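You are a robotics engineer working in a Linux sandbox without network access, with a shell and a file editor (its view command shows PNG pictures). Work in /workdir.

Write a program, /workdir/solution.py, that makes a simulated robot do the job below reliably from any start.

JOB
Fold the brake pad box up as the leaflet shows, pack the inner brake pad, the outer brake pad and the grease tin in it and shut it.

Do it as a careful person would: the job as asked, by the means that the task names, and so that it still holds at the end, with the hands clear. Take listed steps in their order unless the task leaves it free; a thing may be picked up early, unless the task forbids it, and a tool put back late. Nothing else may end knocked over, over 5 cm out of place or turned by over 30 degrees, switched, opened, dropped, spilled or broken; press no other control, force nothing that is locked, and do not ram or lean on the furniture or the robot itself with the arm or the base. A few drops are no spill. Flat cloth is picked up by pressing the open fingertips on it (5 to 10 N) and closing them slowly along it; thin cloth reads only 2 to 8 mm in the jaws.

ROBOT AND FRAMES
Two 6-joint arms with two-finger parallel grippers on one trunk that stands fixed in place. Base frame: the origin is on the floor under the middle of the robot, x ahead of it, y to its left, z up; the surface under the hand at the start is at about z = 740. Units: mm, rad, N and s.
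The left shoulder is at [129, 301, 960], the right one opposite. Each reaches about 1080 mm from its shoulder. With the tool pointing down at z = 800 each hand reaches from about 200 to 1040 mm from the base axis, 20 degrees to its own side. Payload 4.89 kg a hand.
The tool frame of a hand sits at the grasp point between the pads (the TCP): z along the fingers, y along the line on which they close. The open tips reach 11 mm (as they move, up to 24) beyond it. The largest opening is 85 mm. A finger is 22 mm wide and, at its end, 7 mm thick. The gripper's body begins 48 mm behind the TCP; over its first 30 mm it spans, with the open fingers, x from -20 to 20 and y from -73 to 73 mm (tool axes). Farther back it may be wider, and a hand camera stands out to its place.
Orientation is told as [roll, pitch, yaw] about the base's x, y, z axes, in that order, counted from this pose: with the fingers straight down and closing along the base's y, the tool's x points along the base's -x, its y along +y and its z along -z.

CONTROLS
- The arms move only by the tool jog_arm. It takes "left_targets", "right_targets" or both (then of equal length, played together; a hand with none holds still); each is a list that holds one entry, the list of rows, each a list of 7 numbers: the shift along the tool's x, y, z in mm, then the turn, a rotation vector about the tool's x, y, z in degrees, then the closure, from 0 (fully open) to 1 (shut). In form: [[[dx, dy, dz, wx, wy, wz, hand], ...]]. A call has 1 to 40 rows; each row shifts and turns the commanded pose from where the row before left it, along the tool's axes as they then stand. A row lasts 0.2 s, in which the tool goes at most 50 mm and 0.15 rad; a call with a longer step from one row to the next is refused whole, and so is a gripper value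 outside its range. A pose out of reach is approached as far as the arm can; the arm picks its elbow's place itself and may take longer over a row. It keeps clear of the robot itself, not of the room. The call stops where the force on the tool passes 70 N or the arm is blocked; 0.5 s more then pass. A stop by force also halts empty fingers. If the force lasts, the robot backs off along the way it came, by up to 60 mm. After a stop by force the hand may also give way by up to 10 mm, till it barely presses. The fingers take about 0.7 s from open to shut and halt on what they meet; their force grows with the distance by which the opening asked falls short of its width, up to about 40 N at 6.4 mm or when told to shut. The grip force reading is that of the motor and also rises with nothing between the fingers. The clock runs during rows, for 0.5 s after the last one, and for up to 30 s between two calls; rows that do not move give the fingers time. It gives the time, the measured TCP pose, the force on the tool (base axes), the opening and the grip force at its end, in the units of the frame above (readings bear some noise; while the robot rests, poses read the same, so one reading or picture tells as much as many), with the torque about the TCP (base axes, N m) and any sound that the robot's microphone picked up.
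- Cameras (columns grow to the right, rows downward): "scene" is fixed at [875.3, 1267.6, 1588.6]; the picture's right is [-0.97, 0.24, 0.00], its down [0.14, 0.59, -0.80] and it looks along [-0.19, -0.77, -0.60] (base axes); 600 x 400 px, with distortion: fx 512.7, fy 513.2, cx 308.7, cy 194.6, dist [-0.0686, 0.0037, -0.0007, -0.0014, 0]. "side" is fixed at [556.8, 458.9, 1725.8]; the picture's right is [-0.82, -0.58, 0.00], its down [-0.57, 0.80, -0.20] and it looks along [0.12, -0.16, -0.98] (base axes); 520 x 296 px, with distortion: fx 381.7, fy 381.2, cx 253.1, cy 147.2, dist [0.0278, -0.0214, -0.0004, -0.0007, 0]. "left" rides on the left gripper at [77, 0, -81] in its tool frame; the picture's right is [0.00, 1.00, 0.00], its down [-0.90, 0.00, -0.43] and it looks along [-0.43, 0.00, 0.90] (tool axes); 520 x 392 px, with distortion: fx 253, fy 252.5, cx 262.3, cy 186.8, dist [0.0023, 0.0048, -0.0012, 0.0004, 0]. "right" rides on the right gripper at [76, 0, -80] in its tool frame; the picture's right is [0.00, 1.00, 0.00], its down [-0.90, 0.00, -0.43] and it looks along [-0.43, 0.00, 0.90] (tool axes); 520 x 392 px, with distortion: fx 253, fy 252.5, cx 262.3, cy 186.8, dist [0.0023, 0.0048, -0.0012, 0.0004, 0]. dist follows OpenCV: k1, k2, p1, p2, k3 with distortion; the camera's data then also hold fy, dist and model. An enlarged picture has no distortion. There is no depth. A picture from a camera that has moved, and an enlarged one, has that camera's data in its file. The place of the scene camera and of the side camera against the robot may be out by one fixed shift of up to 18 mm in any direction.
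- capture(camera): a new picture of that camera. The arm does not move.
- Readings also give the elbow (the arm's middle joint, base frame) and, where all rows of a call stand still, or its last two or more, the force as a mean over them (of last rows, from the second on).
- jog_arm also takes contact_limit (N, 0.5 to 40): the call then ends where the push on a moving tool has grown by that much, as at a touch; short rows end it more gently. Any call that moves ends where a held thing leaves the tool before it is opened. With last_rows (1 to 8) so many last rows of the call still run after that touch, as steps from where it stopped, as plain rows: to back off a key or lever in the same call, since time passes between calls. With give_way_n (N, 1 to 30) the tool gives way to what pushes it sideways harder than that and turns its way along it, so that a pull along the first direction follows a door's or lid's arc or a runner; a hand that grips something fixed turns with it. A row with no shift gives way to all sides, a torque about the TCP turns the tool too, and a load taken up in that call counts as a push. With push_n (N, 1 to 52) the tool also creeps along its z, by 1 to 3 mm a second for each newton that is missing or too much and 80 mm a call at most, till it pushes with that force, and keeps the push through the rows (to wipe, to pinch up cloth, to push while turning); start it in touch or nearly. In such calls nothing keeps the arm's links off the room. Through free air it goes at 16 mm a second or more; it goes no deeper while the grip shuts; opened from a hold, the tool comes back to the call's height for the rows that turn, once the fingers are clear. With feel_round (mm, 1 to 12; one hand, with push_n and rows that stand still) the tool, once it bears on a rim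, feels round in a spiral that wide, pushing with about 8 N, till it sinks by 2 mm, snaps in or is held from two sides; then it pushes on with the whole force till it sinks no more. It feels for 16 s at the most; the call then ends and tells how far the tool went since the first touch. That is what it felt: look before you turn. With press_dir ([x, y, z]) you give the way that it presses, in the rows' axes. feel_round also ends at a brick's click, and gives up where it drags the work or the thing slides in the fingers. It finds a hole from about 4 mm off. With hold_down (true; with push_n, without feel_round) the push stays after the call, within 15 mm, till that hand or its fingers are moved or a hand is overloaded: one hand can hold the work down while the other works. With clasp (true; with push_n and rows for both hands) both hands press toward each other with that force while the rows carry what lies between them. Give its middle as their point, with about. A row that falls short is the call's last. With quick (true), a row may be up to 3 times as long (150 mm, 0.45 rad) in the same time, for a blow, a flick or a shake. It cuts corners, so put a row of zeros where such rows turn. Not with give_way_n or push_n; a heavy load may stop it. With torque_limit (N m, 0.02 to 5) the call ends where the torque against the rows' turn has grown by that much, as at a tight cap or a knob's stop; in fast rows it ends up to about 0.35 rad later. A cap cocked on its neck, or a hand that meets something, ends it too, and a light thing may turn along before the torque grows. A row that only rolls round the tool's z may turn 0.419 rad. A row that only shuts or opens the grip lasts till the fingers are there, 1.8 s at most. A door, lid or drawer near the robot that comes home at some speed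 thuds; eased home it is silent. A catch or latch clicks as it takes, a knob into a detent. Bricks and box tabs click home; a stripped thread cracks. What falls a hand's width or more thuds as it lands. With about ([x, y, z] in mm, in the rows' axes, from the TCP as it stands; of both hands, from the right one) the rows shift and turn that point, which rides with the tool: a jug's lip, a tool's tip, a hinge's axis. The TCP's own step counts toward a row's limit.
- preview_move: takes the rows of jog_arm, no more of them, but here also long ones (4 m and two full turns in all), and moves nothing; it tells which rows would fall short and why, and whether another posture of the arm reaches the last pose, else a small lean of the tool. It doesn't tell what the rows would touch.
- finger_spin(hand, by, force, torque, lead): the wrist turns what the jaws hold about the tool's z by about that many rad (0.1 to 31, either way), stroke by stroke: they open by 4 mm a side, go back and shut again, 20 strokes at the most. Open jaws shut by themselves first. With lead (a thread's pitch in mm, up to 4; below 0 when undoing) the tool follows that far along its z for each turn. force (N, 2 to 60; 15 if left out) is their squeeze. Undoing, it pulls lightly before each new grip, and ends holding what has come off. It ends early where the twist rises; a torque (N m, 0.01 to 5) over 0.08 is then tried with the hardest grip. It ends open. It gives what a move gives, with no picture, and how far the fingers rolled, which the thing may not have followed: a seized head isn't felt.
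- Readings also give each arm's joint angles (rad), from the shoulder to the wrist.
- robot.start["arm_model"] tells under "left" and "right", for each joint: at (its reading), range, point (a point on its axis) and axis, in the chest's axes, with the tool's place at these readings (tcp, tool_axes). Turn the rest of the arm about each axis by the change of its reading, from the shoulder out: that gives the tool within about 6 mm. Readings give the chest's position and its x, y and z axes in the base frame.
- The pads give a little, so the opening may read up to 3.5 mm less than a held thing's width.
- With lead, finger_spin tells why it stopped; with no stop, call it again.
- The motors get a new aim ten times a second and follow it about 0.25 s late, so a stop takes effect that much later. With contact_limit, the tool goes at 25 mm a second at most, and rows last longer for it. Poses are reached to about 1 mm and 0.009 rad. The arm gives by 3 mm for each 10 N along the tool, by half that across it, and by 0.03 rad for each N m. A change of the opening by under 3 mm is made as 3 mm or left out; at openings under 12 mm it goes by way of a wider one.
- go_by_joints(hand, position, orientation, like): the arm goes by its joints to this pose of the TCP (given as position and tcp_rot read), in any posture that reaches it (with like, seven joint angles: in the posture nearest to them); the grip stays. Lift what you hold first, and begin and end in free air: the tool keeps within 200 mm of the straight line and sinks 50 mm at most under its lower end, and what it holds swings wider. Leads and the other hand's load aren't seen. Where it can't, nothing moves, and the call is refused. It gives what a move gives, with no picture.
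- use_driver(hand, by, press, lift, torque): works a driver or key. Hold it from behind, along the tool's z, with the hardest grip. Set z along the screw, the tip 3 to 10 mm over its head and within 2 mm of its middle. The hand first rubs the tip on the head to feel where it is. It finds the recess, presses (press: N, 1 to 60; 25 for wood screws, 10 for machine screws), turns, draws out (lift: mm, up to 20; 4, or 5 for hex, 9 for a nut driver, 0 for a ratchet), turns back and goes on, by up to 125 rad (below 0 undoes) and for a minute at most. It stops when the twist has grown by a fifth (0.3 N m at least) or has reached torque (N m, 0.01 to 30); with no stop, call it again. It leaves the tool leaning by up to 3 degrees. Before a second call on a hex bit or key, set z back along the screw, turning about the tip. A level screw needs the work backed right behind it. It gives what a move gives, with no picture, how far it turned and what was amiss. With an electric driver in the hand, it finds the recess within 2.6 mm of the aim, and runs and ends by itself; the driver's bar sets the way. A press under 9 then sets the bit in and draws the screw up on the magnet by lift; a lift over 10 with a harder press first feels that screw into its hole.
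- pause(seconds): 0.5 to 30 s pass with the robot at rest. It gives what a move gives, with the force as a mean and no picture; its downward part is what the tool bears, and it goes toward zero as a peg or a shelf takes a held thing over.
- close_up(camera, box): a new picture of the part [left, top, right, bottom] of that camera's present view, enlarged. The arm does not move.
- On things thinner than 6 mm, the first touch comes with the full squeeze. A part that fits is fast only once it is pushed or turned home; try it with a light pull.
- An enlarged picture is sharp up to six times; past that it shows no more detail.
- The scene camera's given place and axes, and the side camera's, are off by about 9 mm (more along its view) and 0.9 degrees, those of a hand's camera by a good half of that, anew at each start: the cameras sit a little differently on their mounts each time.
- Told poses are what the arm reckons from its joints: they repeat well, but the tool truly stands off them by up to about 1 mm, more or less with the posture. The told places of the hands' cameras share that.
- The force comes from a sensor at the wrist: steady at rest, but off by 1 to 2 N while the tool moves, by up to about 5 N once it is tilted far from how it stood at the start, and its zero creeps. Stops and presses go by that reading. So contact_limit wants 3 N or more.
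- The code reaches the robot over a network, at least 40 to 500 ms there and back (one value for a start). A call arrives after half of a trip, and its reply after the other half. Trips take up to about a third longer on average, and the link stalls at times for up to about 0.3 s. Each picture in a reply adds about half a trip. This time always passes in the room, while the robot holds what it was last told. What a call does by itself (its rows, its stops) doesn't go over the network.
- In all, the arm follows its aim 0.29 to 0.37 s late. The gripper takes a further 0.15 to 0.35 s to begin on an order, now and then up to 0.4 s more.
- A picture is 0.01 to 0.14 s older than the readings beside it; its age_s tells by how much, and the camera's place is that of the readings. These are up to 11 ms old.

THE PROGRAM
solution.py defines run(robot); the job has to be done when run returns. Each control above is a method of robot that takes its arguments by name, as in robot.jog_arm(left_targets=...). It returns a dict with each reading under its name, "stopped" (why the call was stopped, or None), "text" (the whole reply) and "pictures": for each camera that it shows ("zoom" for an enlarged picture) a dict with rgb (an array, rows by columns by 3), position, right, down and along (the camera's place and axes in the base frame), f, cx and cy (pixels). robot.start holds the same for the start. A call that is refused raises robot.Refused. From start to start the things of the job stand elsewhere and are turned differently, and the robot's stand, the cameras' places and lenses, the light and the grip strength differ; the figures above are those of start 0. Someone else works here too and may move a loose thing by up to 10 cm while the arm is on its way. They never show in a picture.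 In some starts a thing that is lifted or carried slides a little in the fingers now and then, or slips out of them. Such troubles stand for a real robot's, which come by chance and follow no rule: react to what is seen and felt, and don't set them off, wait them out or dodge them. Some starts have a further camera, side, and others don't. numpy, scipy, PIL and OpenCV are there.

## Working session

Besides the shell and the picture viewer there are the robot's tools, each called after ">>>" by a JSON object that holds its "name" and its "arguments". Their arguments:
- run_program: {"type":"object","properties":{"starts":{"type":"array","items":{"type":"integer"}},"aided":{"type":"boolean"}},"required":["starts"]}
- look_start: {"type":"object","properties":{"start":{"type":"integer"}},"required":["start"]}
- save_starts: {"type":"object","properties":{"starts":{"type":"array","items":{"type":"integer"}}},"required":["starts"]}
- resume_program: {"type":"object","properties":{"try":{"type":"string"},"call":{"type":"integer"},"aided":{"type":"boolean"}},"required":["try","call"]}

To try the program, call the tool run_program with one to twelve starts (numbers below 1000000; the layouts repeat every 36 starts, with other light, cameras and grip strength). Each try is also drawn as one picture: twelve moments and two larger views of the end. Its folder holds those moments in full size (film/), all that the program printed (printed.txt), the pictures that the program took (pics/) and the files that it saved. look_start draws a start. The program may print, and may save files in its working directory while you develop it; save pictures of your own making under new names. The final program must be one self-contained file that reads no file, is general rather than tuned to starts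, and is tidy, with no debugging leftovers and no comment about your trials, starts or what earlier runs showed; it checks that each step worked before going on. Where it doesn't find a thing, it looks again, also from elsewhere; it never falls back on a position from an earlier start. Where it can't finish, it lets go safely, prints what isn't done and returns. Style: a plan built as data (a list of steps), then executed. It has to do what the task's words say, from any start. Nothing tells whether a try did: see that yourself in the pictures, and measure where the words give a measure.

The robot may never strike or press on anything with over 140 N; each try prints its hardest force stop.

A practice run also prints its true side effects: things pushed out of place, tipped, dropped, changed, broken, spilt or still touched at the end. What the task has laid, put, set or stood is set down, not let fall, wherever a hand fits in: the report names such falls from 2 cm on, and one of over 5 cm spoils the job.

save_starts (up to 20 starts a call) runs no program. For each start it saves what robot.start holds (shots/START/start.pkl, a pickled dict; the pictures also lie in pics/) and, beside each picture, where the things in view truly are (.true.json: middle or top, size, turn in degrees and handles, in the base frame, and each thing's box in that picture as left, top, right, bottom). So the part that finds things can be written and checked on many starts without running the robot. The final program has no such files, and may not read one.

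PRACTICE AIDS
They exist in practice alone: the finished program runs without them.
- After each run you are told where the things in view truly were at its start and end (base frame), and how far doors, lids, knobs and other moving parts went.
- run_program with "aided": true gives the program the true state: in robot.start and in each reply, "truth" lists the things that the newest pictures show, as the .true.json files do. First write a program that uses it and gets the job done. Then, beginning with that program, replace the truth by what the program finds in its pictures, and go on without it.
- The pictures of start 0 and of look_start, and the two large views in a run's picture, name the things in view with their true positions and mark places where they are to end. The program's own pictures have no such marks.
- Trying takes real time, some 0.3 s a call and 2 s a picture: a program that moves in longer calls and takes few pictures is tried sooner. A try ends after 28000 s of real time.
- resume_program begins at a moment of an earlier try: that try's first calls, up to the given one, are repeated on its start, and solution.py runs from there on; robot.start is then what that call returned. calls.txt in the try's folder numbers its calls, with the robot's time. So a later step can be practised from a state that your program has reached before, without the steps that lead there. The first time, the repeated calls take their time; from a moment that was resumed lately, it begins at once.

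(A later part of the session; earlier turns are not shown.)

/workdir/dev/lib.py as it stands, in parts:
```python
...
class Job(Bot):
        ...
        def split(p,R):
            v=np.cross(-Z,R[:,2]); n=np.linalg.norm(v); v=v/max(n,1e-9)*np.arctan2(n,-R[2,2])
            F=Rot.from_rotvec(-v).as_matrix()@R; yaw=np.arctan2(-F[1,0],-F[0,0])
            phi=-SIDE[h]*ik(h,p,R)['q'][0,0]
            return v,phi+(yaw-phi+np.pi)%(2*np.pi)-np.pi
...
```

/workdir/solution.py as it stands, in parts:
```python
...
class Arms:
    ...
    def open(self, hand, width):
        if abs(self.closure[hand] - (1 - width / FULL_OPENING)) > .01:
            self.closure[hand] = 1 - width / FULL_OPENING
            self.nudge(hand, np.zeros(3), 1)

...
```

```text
start 234: the program ran to its end; ended at 1215 s after 482 calls; force stops 0; side effects: none; picture: runs/113_start234/film.png
truly, at the start (base frame, mm): brake pad box middle [682.0, 307.0, 741.0], turned 142.0 degrees; inner brake pad middle [919.0, 407.0, 749.0], turned -101.0 degrees; brake pad box inside top [681.0, 305.0, 743.0], turned 142.0 degrees; outer brake pad middle [864.0, 205.0, 749.0], turned 141.0 degrees; grease tin middle [803.0, 113.0, 749.0], turned -11.0 degrees; brake pad box right side middle [593.0, 376.0, 741.0], turned to 0.0 degrees (shut 90.0, open 0.0); brake pad box right back ear middle [534.0, 302.0, 741.0], turned to 0.0 degrees (shut 90.0, open 0.0); brake pad box lid flap middle [514.0, 92.0, 741.0], turned to 0.0 degrees (shut 90.0, open 0.0); brake pad box right front ear middle [654.0, 453.0, 741.0], turned to -0.0 degrees (shut 90.0, open 0.0); brake pad box left lid wing middle [646.0, 94.0, 741.0], turned to 0.0 degrees (shut 90.0, open 0.0); brake pad box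 right lid wing middle [484.0, 222.0, 741.0], turned to 0.0 degrees (shut 90.0, open 0.0); brake pad box lid middle [567.0, 160.0, 741.0], turned to 0.0 degrees (shut 90.0, open 0.0); brake pad box left back ear middle [712.0, 162.0, 741.0], turned to 0.0 degrees (shut 90.0, open 0.0); brake pad box back wall middle [623.0, 231.0, 741.0], turned to -0.0 degrees (shut 90.0, open 0.0); brake pad box front wall middle [741.0, 382.0, 741.0], turned to -0.0 degrees (shut 90.0, open 0.0); brake pad box wall top middle [756.0, 401.0, 741.0], turned to -0.0 degrees (shut 90.0, open 0.0)
truly, at the end (base frame, mm): brake pad box middle [578.0, 219.0, 741.0], turned 129.0 degrees; inner brake pad middle [605.0, 177.0, 752.0], turned -141.0 degrees; brake pad box inside top [577.0, 218.0, 743.0], turned 129.0 degrees; outer brake pad middle [546.0, 254.0, 752.0], turned -141.0 degrees; grease tin middle [575.0, 217.0, 752.0], turned -2.0 degrees; brake pad box right lid wing middle [521.0, 283.0, 767.0], turned to 94.4 degrees (shut 90.0, open 0.0); brake pad box right side middle [521.0, 290.0, 763.0], turned to 91.1 degrees (shut 90.0, open 0.0); brake pad box right back ear middle [481.0, 227.0, 762.0], turned to 89.4 degrees (shut 90.0, open 0.0); brake pad box right front ear middle [594.0, 313.0, 762.0], turned to 89.6 degrees (shut 90.0, open 0.0); brake pad box lid middle [573.0, 215.0, 783.0], turned to 93.9 degrees (shut 90.0, open 0.0); brake pad box wall top middle [634.0, 263.0, 785.0], turned to 89.8 degrees (shut 90.0, open 0.0)
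truly, parts that move: brake pad box right side turns from 90 (shut) to 0 (open) degrees: 0 at the start, 0 to 160.9 on the way, 91.1 at the end; brake pad box right back ear turns from 90 (shut) to 0 (open) degrees: 0 at the start, -78.9 to 158.1 on the way, 89.4 at the end; brake pad box lid flap turns from 90 (shut) to 0 (open) degrees: 0 at the start, 0 to 95 on the way, 85.6 at the end; brake pad box right front ear turns from 90 (shut) to 0 (open) degrees: -0 at the start, -78.9 to 156.8 on the way, 89.6 at the end; brake pad box left lid wing turns from 90 (shut) to 0 (open) degrees: 0 at the start, 0 to 172 on the way, 95 at the end; brake pad box right lid wing turns from 90 (shut) to 0 (open) degrees: 0 at the start, 0 to 172 on the way, 94.4 at the end; brake pad box lid turns from 90 (shut) to 0 (open) degrees: 0 at the start, -0.2 to 93.9 on the way, 93.9 at the end; brake pad box left back ear turns from 90 (shut) to 0 (open) degrees: 0 at the start, -78.9 to 157.3 on the way, 89.4 at the end
The box is folded, packed and shut.

start 235: the program ran to its end; ended at 1149 s after 474 calls; force stops 0; side effects: none; picture: runs/113_start235/film.png
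truly, at the start (base frame, mm): brake pad box middle [687.0, 287.0, 741.0], turned 150.0 degrees; inner brake pad middle [1021.0, 310.0, 749.0], turned 23.0 degrees; brake pad box inside top [686.0, 286.0, 743.0], turned 150.0 degrees; outer brake pad middle [902.0, 201.0, 749.0], turned 71.0 degrees; grease tin middle [815.0, 119.0, 749.0], turned 3.0 degrees; brake pad box lid flap middle [550.0, 52.0, 741.0], turned to 0.0 degrees (shut 90.0, open 0.0); brake pad box lid middle [593.0, 126.0, 741.0], turned to 0.0 degrees (shut 90.0, open 0.0); brake pad box left lid wing middle [681.0, 72.0, 741.0], turned to 0.0 degrees (shut 90.0, open 0.0); brake pad box right front ear middle [638.0, 429.0, 741.0], turned to -0.0 degrees (shut 90.0, open 0.0); brake pad box right side middle [589.0, 344.0, 741.0], turned to 0.0 degrees (shut 90.0, open 0.0); brake pad box right lid wing middle [502.0, 176.0, 741.0], turned to 0.0 degrees (shut 90.0, open 0.0); brake pad box back wall middle [638.0, 205.0, 741.0], turned to -0.0 degrees (shut 90.0, open 0.0); brake pad box left back ear middle [736.0, 148.0, 741.0], turned to 0.0 degrees (shut 90.0, open 0.0); box leaflet middle [880.0, -50.0, 873.0], turned -134.0 degrees; brake pad box right back ear middle [541.0, 262.0, 741.0], turned to 0.0 degrees (shut 90.0, open 0.0); brake pad box front wall middle [735.0, 370.0, 741.0], turned to -0.0 degrees (shut 90.0, open 0.0)
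truly, at the end (base frame, mm): brake pad box middle [594.0, 168.0, 741.0], turned 151.0 degrees; inner brake pad middle [636.0, 144.0, 752.0], turned 61.0 degrees; brake pad box inside top [593.0, 167.0, 743.0], turned 151.0 degrees; outer brake pad middle [550.0, 187.0, 752.0], turned 62.0 degrees; grease tin middle [594.0, 165.0, 752.0], turned 4.0 degrees; brake pad box right front ear middle [572.0, 261.0, 762.0], turned to 89.6 degrees (shut 90.0, open 0.0); brake pad box right side middle [514.0, 212.0, 763.0], turned to 91.5 degrees (shut 90.0, open 0.0); brake pad box right lid wing middle [516.0, 205.0, 765.0], turned to 94.4 degrees (shut 90.0, open 0.0)
truly, parts that move: brake pad box lid flap turns from 90 (shut) to 0 (open) degrees: 0 at the start, 0 to 94 on the way, 84.1 at the end; brake pad box lid turns from 90 (shut) to 0 (open) degrees: 0 at the start, -0.2 to 95.4 on the way, 95.4 at the end; brake pad box left lid wing turns from 90 (shut) to 0 (open) degrees: 0 at the start, 0 to 172 on the way, 94.6 at the end; brake pad box right front ear turns from 90 (shut) to 0 (open) degrees: -0 at the start, -78.9 to 158.9 on the way, 89.6 at the end; brake pad box right side turns from 90 (shut) to 0 (open) degrees: 0 at the start, 0 to 161.1 on the way, 91.5 at the end; brake pad box right lid wing turns from 90 (shut) to 0 (open) degrees: 0 at the start, 0 to 172 on the way, 94.4 at the end; brake pad box back wall turns from 90 (shut) to 0 (open) degrees: -0 at the start, -0.3 to 90.6 on the way, 87.2 at the end; brake pad box left back ear turns from 90 (shut) to 0 (open) degrees: 0 at the start, -78.9 to 158.2 on the way, 89.4 at the end
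The box is folded, packed and shut.
```

```bash
cd /workdir; python3 - <<'E'
from PIL import Image, ImageDraw
import glob, numpy as np
W=Image.new('RGB',(4*400,3*260))
for i,s in enumerate(range(224,236)):
    f=sorted(glob.glob(f'runs/113_start{s}/film/*.png'))[-1]
    im=Image.open(f).convert('RGB')
    t=im.crop((180,60,620,346)).resize((400,260),Image.LANCZOS)
    W.paste(t,(i%4*400,i//4*260)); ImageDraw.Draw(W).text((i%4*400+4,i//4*260+4),str(s),fill='yellow')
W.save('tmp/ends113.png')
E
grep -n "wrong height" -B28 -A12 solution.py | sed -n 1,120p; ls runs/113_start228/pics | grep png | tail -50 | tr '\n' ' '
```

```text
1464-                    self.follow(mover, poses)
1465-
1466-    def is_idle(self, hand):
1467-        return hand not in self.pressing and hand not in self.held and not self.is_resting(hand)
1468-
1469-    def is_resting(self, hand):
1470-        return np.linalg.norm(self.arms.pose(hand)[0] - REST[hand][0]) < 20
1471-
1472-    def rest(self, hand):
1473-        if not self.is_resting(hand):
1474-            self.travel(hand, REST[hand])
1475-
1476-    def approach(self, hand, pose, above=45, width=0):
1477-        """Come down on a pose from above, stopping at any touch on the way."""
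1478-        if self.is_idle(OTHER[hand]):
1479-            self.part(OTHER[hand])
1480-        self.travel(hand, (pose[0] + above * Z, pose[1]))
1481-        self.arms.open(hand, width)
1482-        self.arms.true_up(hand)
1483-        self.arms.go(hand, (*pose, 8), limit=6)
1484-
1485-    def press_on(self, hand, pose, force):
1486-        """Set a hand's fingertips down at the pose and bear on what is there."""
1487-        self.approach(hand, (pose[0] + 6 * Z, pose[1]), above=50)
1488-        self.pressing.add(hand)
1489-        self.arms.nudge(hand, -8 * Z, 2)
1490-        self.arms.settle(hand, -force * Z, Z)
1491-        if self.arms.push(hand)[2] > -force / 2 or abs(self.arms.pose(hand)[0][2] - pose[0][2]) > 6:
1492:            raise Trouble(f'the {hand} hand came down at the wrong height')
1493-
1494-    def lift_off(self, hand):
1495-        if -self.arms.push(hand)[2] > 12:
1496-            self.arms.settle(hand, -4 * Z, rounds=1)
1497-        self.arms.go(hand, *[(self.arms.aim[hand][0] + up * Z, self.arms.aim[hand][1], step)
1498-                             for up, step in ((8, 4), (60, 20))])
1499-        self.pressing.discard(hand)
1500-
1501-    def slide(self, contacts, places, force):
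1502-        """Draw something through the places with fingertips that bear on it."""
1503-        def tips(place):
1504-            return {hand: resting_on(place.to_base(spot), R) for hand, (spot, R) in contacts.items()}
145_right.png 147_right.png 149_scene.png 150_side.png 158_left.png 182_right.png 192_right.png 216_left.png 225_left.png 246_right.png 254_right.png 273_left.png 282_left.png 325_right.png 334_left.png 359_right.png 368_right.png 392_left.png 400_right.png 422_left.png 429_right.png 448_left.png 458_left.png 474_right.png 476_right.png 477_zoom.png 487_right.png 489_right.png 490_zoom.png 492_right.png 493_zoom.png 496_right.png 498_right.png 499_zoom.png 518_left.png 519_zoom.png 531_right.png 532_zoom.png 542_right.png 550_right.png 554_left.png 555_zoom.png 564_right.png 571_right.png 574_right.png 584_left.png 592_left.png 595_left.png 602_left.png 615_left.png 
```

View /workdir/tmp/ends113.png

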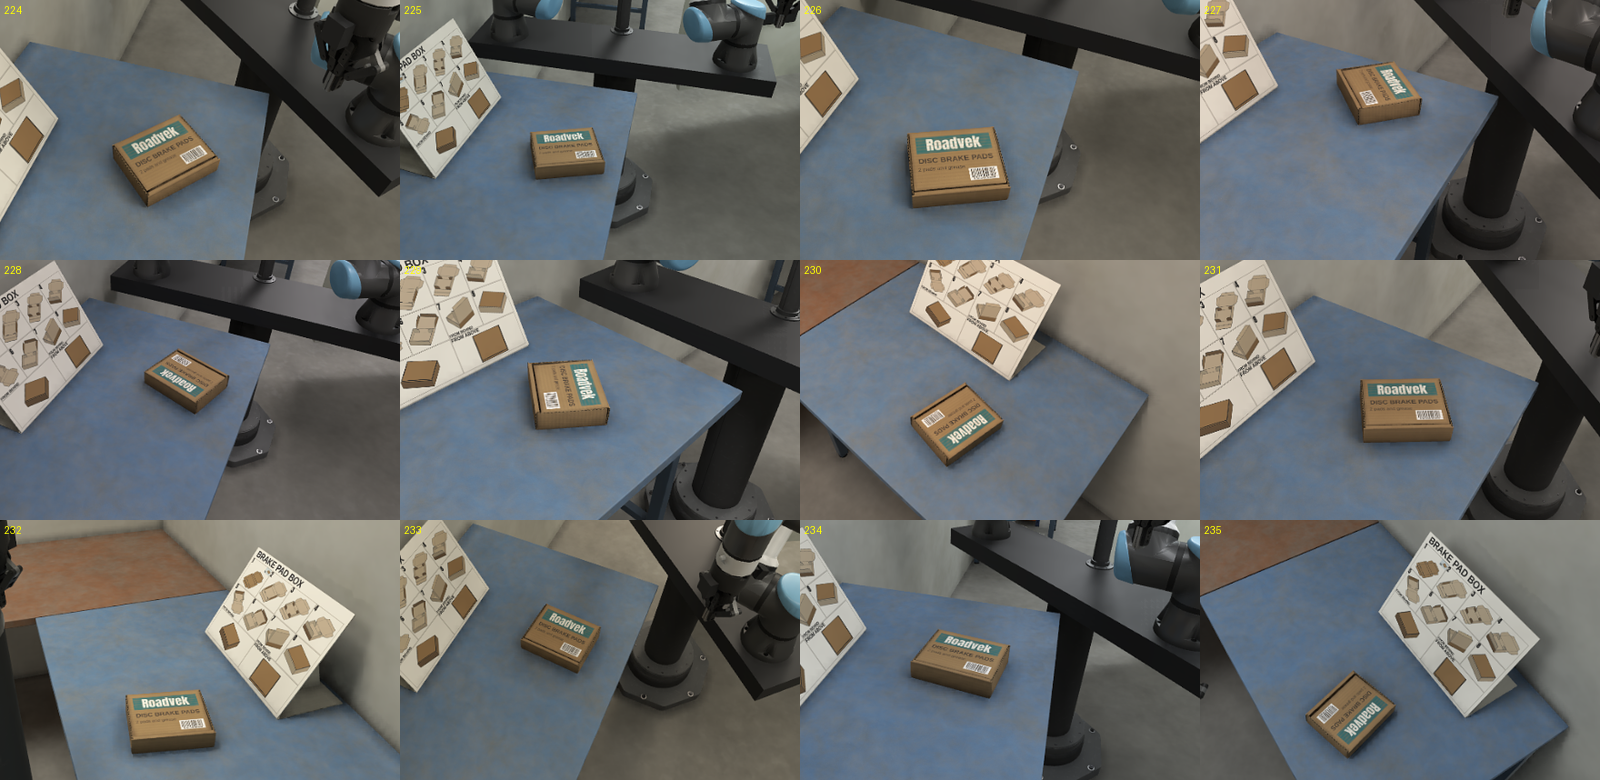

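```bash
cd /workdir; for s in 227 233; do ls runs/113_start$s/pics | grep png | tail -42 | tr '\n' ' '; echo; done; python3 - <<'E'
from PIL import Image, ImageDraw
names='474_right 476_right 477_zoom 487_right 489_right 490_zoom 492_right 493_zoom 496_right 498_right 499_zoom 518_left'.split()
W=Image.new('RGB',(4*390,3*294))
for i,n in enumerate(names):
    im=Image.open(f'runs/113_start228/pics/{n}.png').convert('RGB'); im.thumbnail((390,294))
    W.paste(im,(i%4*390,i//4*294)); ImageDraw.Draw(W).text((i%4*390+4,i//4*294+4),n,fill='yellow')
W.save('tmp/s228.png')
E
```

```text
201_right.png 210_right.png 229_left.png 238_left.png 257_right.png 266_left.png 311_right.png 319_right.png 346_left.png 355_left.png 381_right.png 389_right.png 408_left.png 415_right.png 434_left.png 442_right.png 458_left.png 472_left.png 474_left.png 476_left.png 477_zoom.png 488_left.png 490_left.png 491_zoom.png 493_left.png 494_zoom.png 496_left.png 498_left.png 499_zoom.png 508_right.png 516_right.png 520_left.png 521_zoom.png 530_right.png 538_right.png 541_right.png 552_right.png 560_right.png 563_left.png 566_right.png 573_right.png 586_left.png 
185_left.png 211_right.png 221_right.png 240_left.png 250_left.png 270_right.png 277_left.png 320_right.png 328_right.png 353_left.png 361_left.png 389_right.png 397_right.png 418_left.png 426_right.png 447_left.png 455_right.png 471_left.png 473_left.png 474_zoom.png 485_left.png 486_zoom.png 496_left.png 499_left.png 500_zoom.png 502_left.png 503_zoom.png 506_right.png 509_left.png 510_zoom.png 519_right.png 527_right.png 531_left.png 532_zoom.png 541_right.png 549_right.png 552_left.png 562_right.png 570_right.png 573_left.png 580_left.png 593_right.png 
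```

View /workdir/tmp/s228.png

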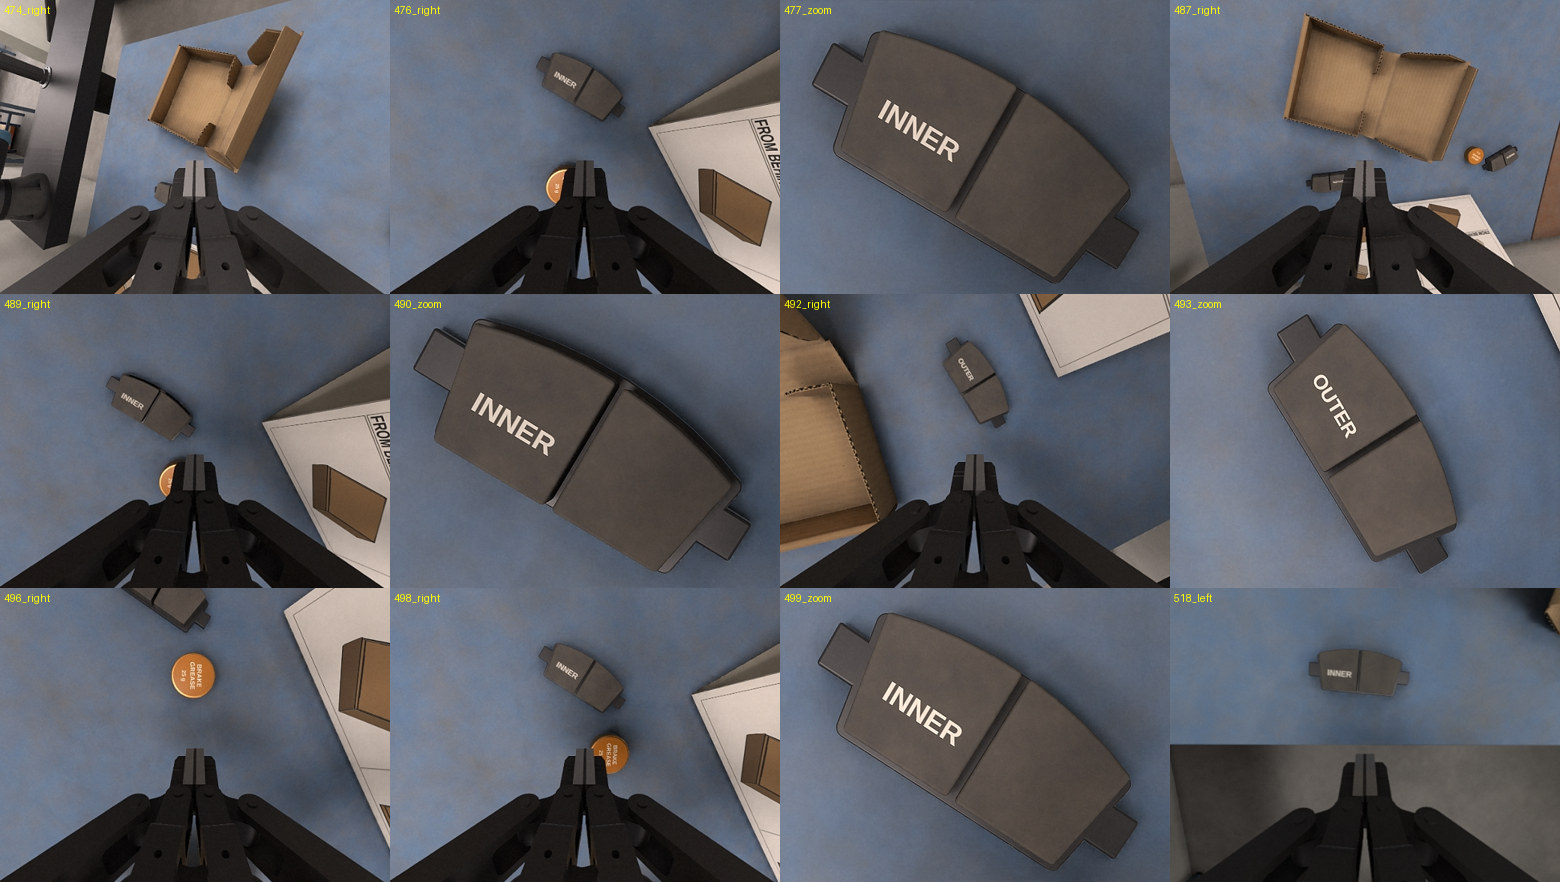

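```bash
cd /workdir; python3 - <<'E'
from PIL import Image, ImageDraw
names=[(227,n) for n in '472_left 474_left 476_left 488_left 490_left 508_right'.split()]+[(233,n) for n in '473_left 485_left 496_left 499_left 509_left 519_right'.split()]
W=Image.new('RGB',(6*260,2*196))
for i,(s,n) in enumerate(names):
    im=Image.open(f'runs/113_start{s}/pics/{n}.png').convert('RGB'); im.thumbnail((260,196))
    W.paste(im,(i%6*260,i//6*196)); ImageDraw.Draw(W).text((i%6*260+4,i//6*196+4),f'{s} {n}',fill='yellow')
W.save('tmp/s227.png')
E
sed -n 1,140p solution.py
```

```text
"""Fold the brake pad box, pack the two pads and the grease tin, and shut it.

Lengths are in mm, angles in degrees. A hand's pose is (tip, R): the point where the shut
fingers end, and the tool's axes. The box frame has its origin on the table under the middle
of the box's floor, y towards the lid and z up.
"""
import contextlib
import itertools
from collections import namedtuple

import cv2
import numpy as np
from scipy.optimize import least_squares
from scipy.spatial import cKDTree
from scipy.spatial.transform import Rotation

X, Y, Z = np.eye(3)
HANDS = ('left', 'right')
OTHER = {'left': 'right', 'right': 'left'}
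SIGN = {'left': 1, 'right': -1}
TOOL_DOWN = np.diag([-1., 1., -1.])
TABLE_Z = 740.
TIP = 24.
FINGER = 11.
FULL_OPENING = 85.2
SHOULDER = {hand: np.array([60., 420 * SIGN[hand], 960]) for hand in HANDS}


class Trouble(Exception):
    """A step can't go on the way it was planned."""


# ---------------------------------------------------------------- geometry

def vec(*parts):
    return np.array(parts, float)


def unit(v):
    return v / np.linalg.norm(v)


def sin(deg):
    return np.sin(np.radians(deg))


def cos(deg):
    return np.cos(np.radians(deg))


def heading(deg):
    return vec(cos(deg), sin(deg), 0)


def bearing(v):
    return np.degrees(np.arctan2(v[1], v[0]))


def wrap(deg):
    return (deg + 180) % 360 - 180


def spin(turn):
    """The rotation by a vector whose length is in degrees."""
    return cv2.Rodrigues(np.radians(turn))[0]


def turn_of(R):
    return np.degrees(Rotation.from_matrix(R).as_rotvec())


def tool(camera_side, lean_to=None, lean=0):
    """Axes of a tool that points down, with its x to camera_side and its wrist leant over."""
    R = np.column_stack([camera_side, np.cross(camera_side, Z), -Z])
    return spin(np.cross(Z, lean_to) * lean) @ R if lean else R


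def stack(poses):
    return np.array([p[0] for p in poses]), np.array([p[1] for p in poses])


def resting_on(point, R):
    """The pose in which the lowest corner of the shut fingers touches the point."""
    return point + R[:, :2] @ (vec(FINGER, 7) * np.clip(R[2, :2] * 10, -1, 1)), R


# ---------------------------------------------------------------- the arms' shape

# Balls that cover the gripper: tool x, tool y, height over the tip, radius.
GRIPPER = np.array([
    (0, 0, 13, 13), (0, 0, 32, 15), (0, 17, 56, 18), (0, -17, 56, 18), (0, 44, 90, 20),
    (0, -44, 90, 20), (0, 0, 88, 22), (0, 28, 116, 22), (0, -28, 116, 22), (-38, 0, 127, 22),
    (82, 0, 127, 26), (52, 0, 152, 14), (0, 0, 150, 41), (0, 0, 188, 41), (0, 0, 226, 41)], float)
LINK_RADII = vec(42, 42, 42, 42, 46, 42, 42, 42, 42, 42, 44, 48, 63, 60, 66, 52, 52, 52, 52, 62)
RADII = np.concatenate([GRIPPER[:, 3], LINK_RADII])
JOINT_STIFFNESS = vec(2000, 2000, 2000, 500, 500, 500)


def gripper_balls(tips, Rs):
    return tips[:, None] + np.einsum('nij,kj->nki', Rs, GRIPPER[:, :3] * (1, 1, -1))


class Posture:
    """Where an arm's joints and links lie for a row of hand poses."""

    def __init__(self, hand, tips, Rs):
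        s = SIGN[hand]
        self.z = z = Rs[:, :, 2]
        self.wrist = wrist = tips - 266 * z
        self.shoulder = shoulder = SHOULDER[hand] + 0 * tips
        out = wrist - shoulder
        radius = np.maximum(np.hypot(out[:, 0], out[:, 1]), 135)
        pan = np.arctan2(out[:, 1], out[:, 0]) + s * np.arcsin(134 / radius)
        ahead = np.stack([np.cos(pan), np.sin(pan), 0 * pan], 1)
        self.across = across = s * np.cross(ahead, Z)
        bend = -s * np.cross(z, across)
        self.bend = bend = bend / np.linalg.norm(bend, axis=1, keepdims=True)
        self.knuckle = knuckle = wrist - 100 * bend
        far, high = ((knuckle - shoulder) * ahead).sum(1), knuckle[:, 2] - 960
        span = np.hypot(far, high)
        fold = np.arccos(np.clip((span ** 2 - 425 ** 2 - 392 ** 2) / (2 * 425 * 392), -1, 1))
        rise = np.arctan2(far, high) - np.arctan2(392 * np.sin(fold), 425 + 392 * np.cos(fold))
        self.elbow = elbow = shoulder + 425 * (np.sin(rise)[:, None] * ahead + np.cos(rise)[:, None] * Z)
        self.pan = np.degrees(pan)
        self.roll = roll = np.degrees(np.arctan2((Rs[:, :, 1] * bend).sum(1), -(Rs[:, :, 0] * bend).sum(1)))
        self.slack = np.minimum.reduce([2 * (812 - span), far - 170, 5 * (172 - abs(roll))])
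        fore, upper = knuckle - 130 * across, elbow + 138 * across
        links = [wrist + 8 * z, wrist - 22 * z, wrist + 20 * bend, wrist - 50 * bend, knuckle + 20 * across,
                 knuckle - 50 * across, fore - 20 * across]
        links += [fore + (elbow - fore) * k for k in (.15, .32, .49, .66, .83)]
        links += [elbow, elbow + 80 * across, upper + 10 * across]
        links += [upper + (shoulder - elbow) * k for k in (.2, .4, .6, .8, 1)]
        self.balls = np.concatenate([gripper_balls(tips, Rs), np.stack(links, 1)], 1)

    def compliance(self):
        """How far the tip gives for each newton, in the first of the poses."""
        z, tip = self.z[0], self.wrist[0] + 266 * self.z[0]
        axes = ((Z, self.shoulder), (self.across[0], self.shoulder), (self.across[0], self.elbow),
                (self.across[0], self.knuckle), (self.bend[0], self.wrist), (z, self.wrist))
        J = np.array([np.cross(axis, tip - point[0]) for axis, point in axes]).T
```

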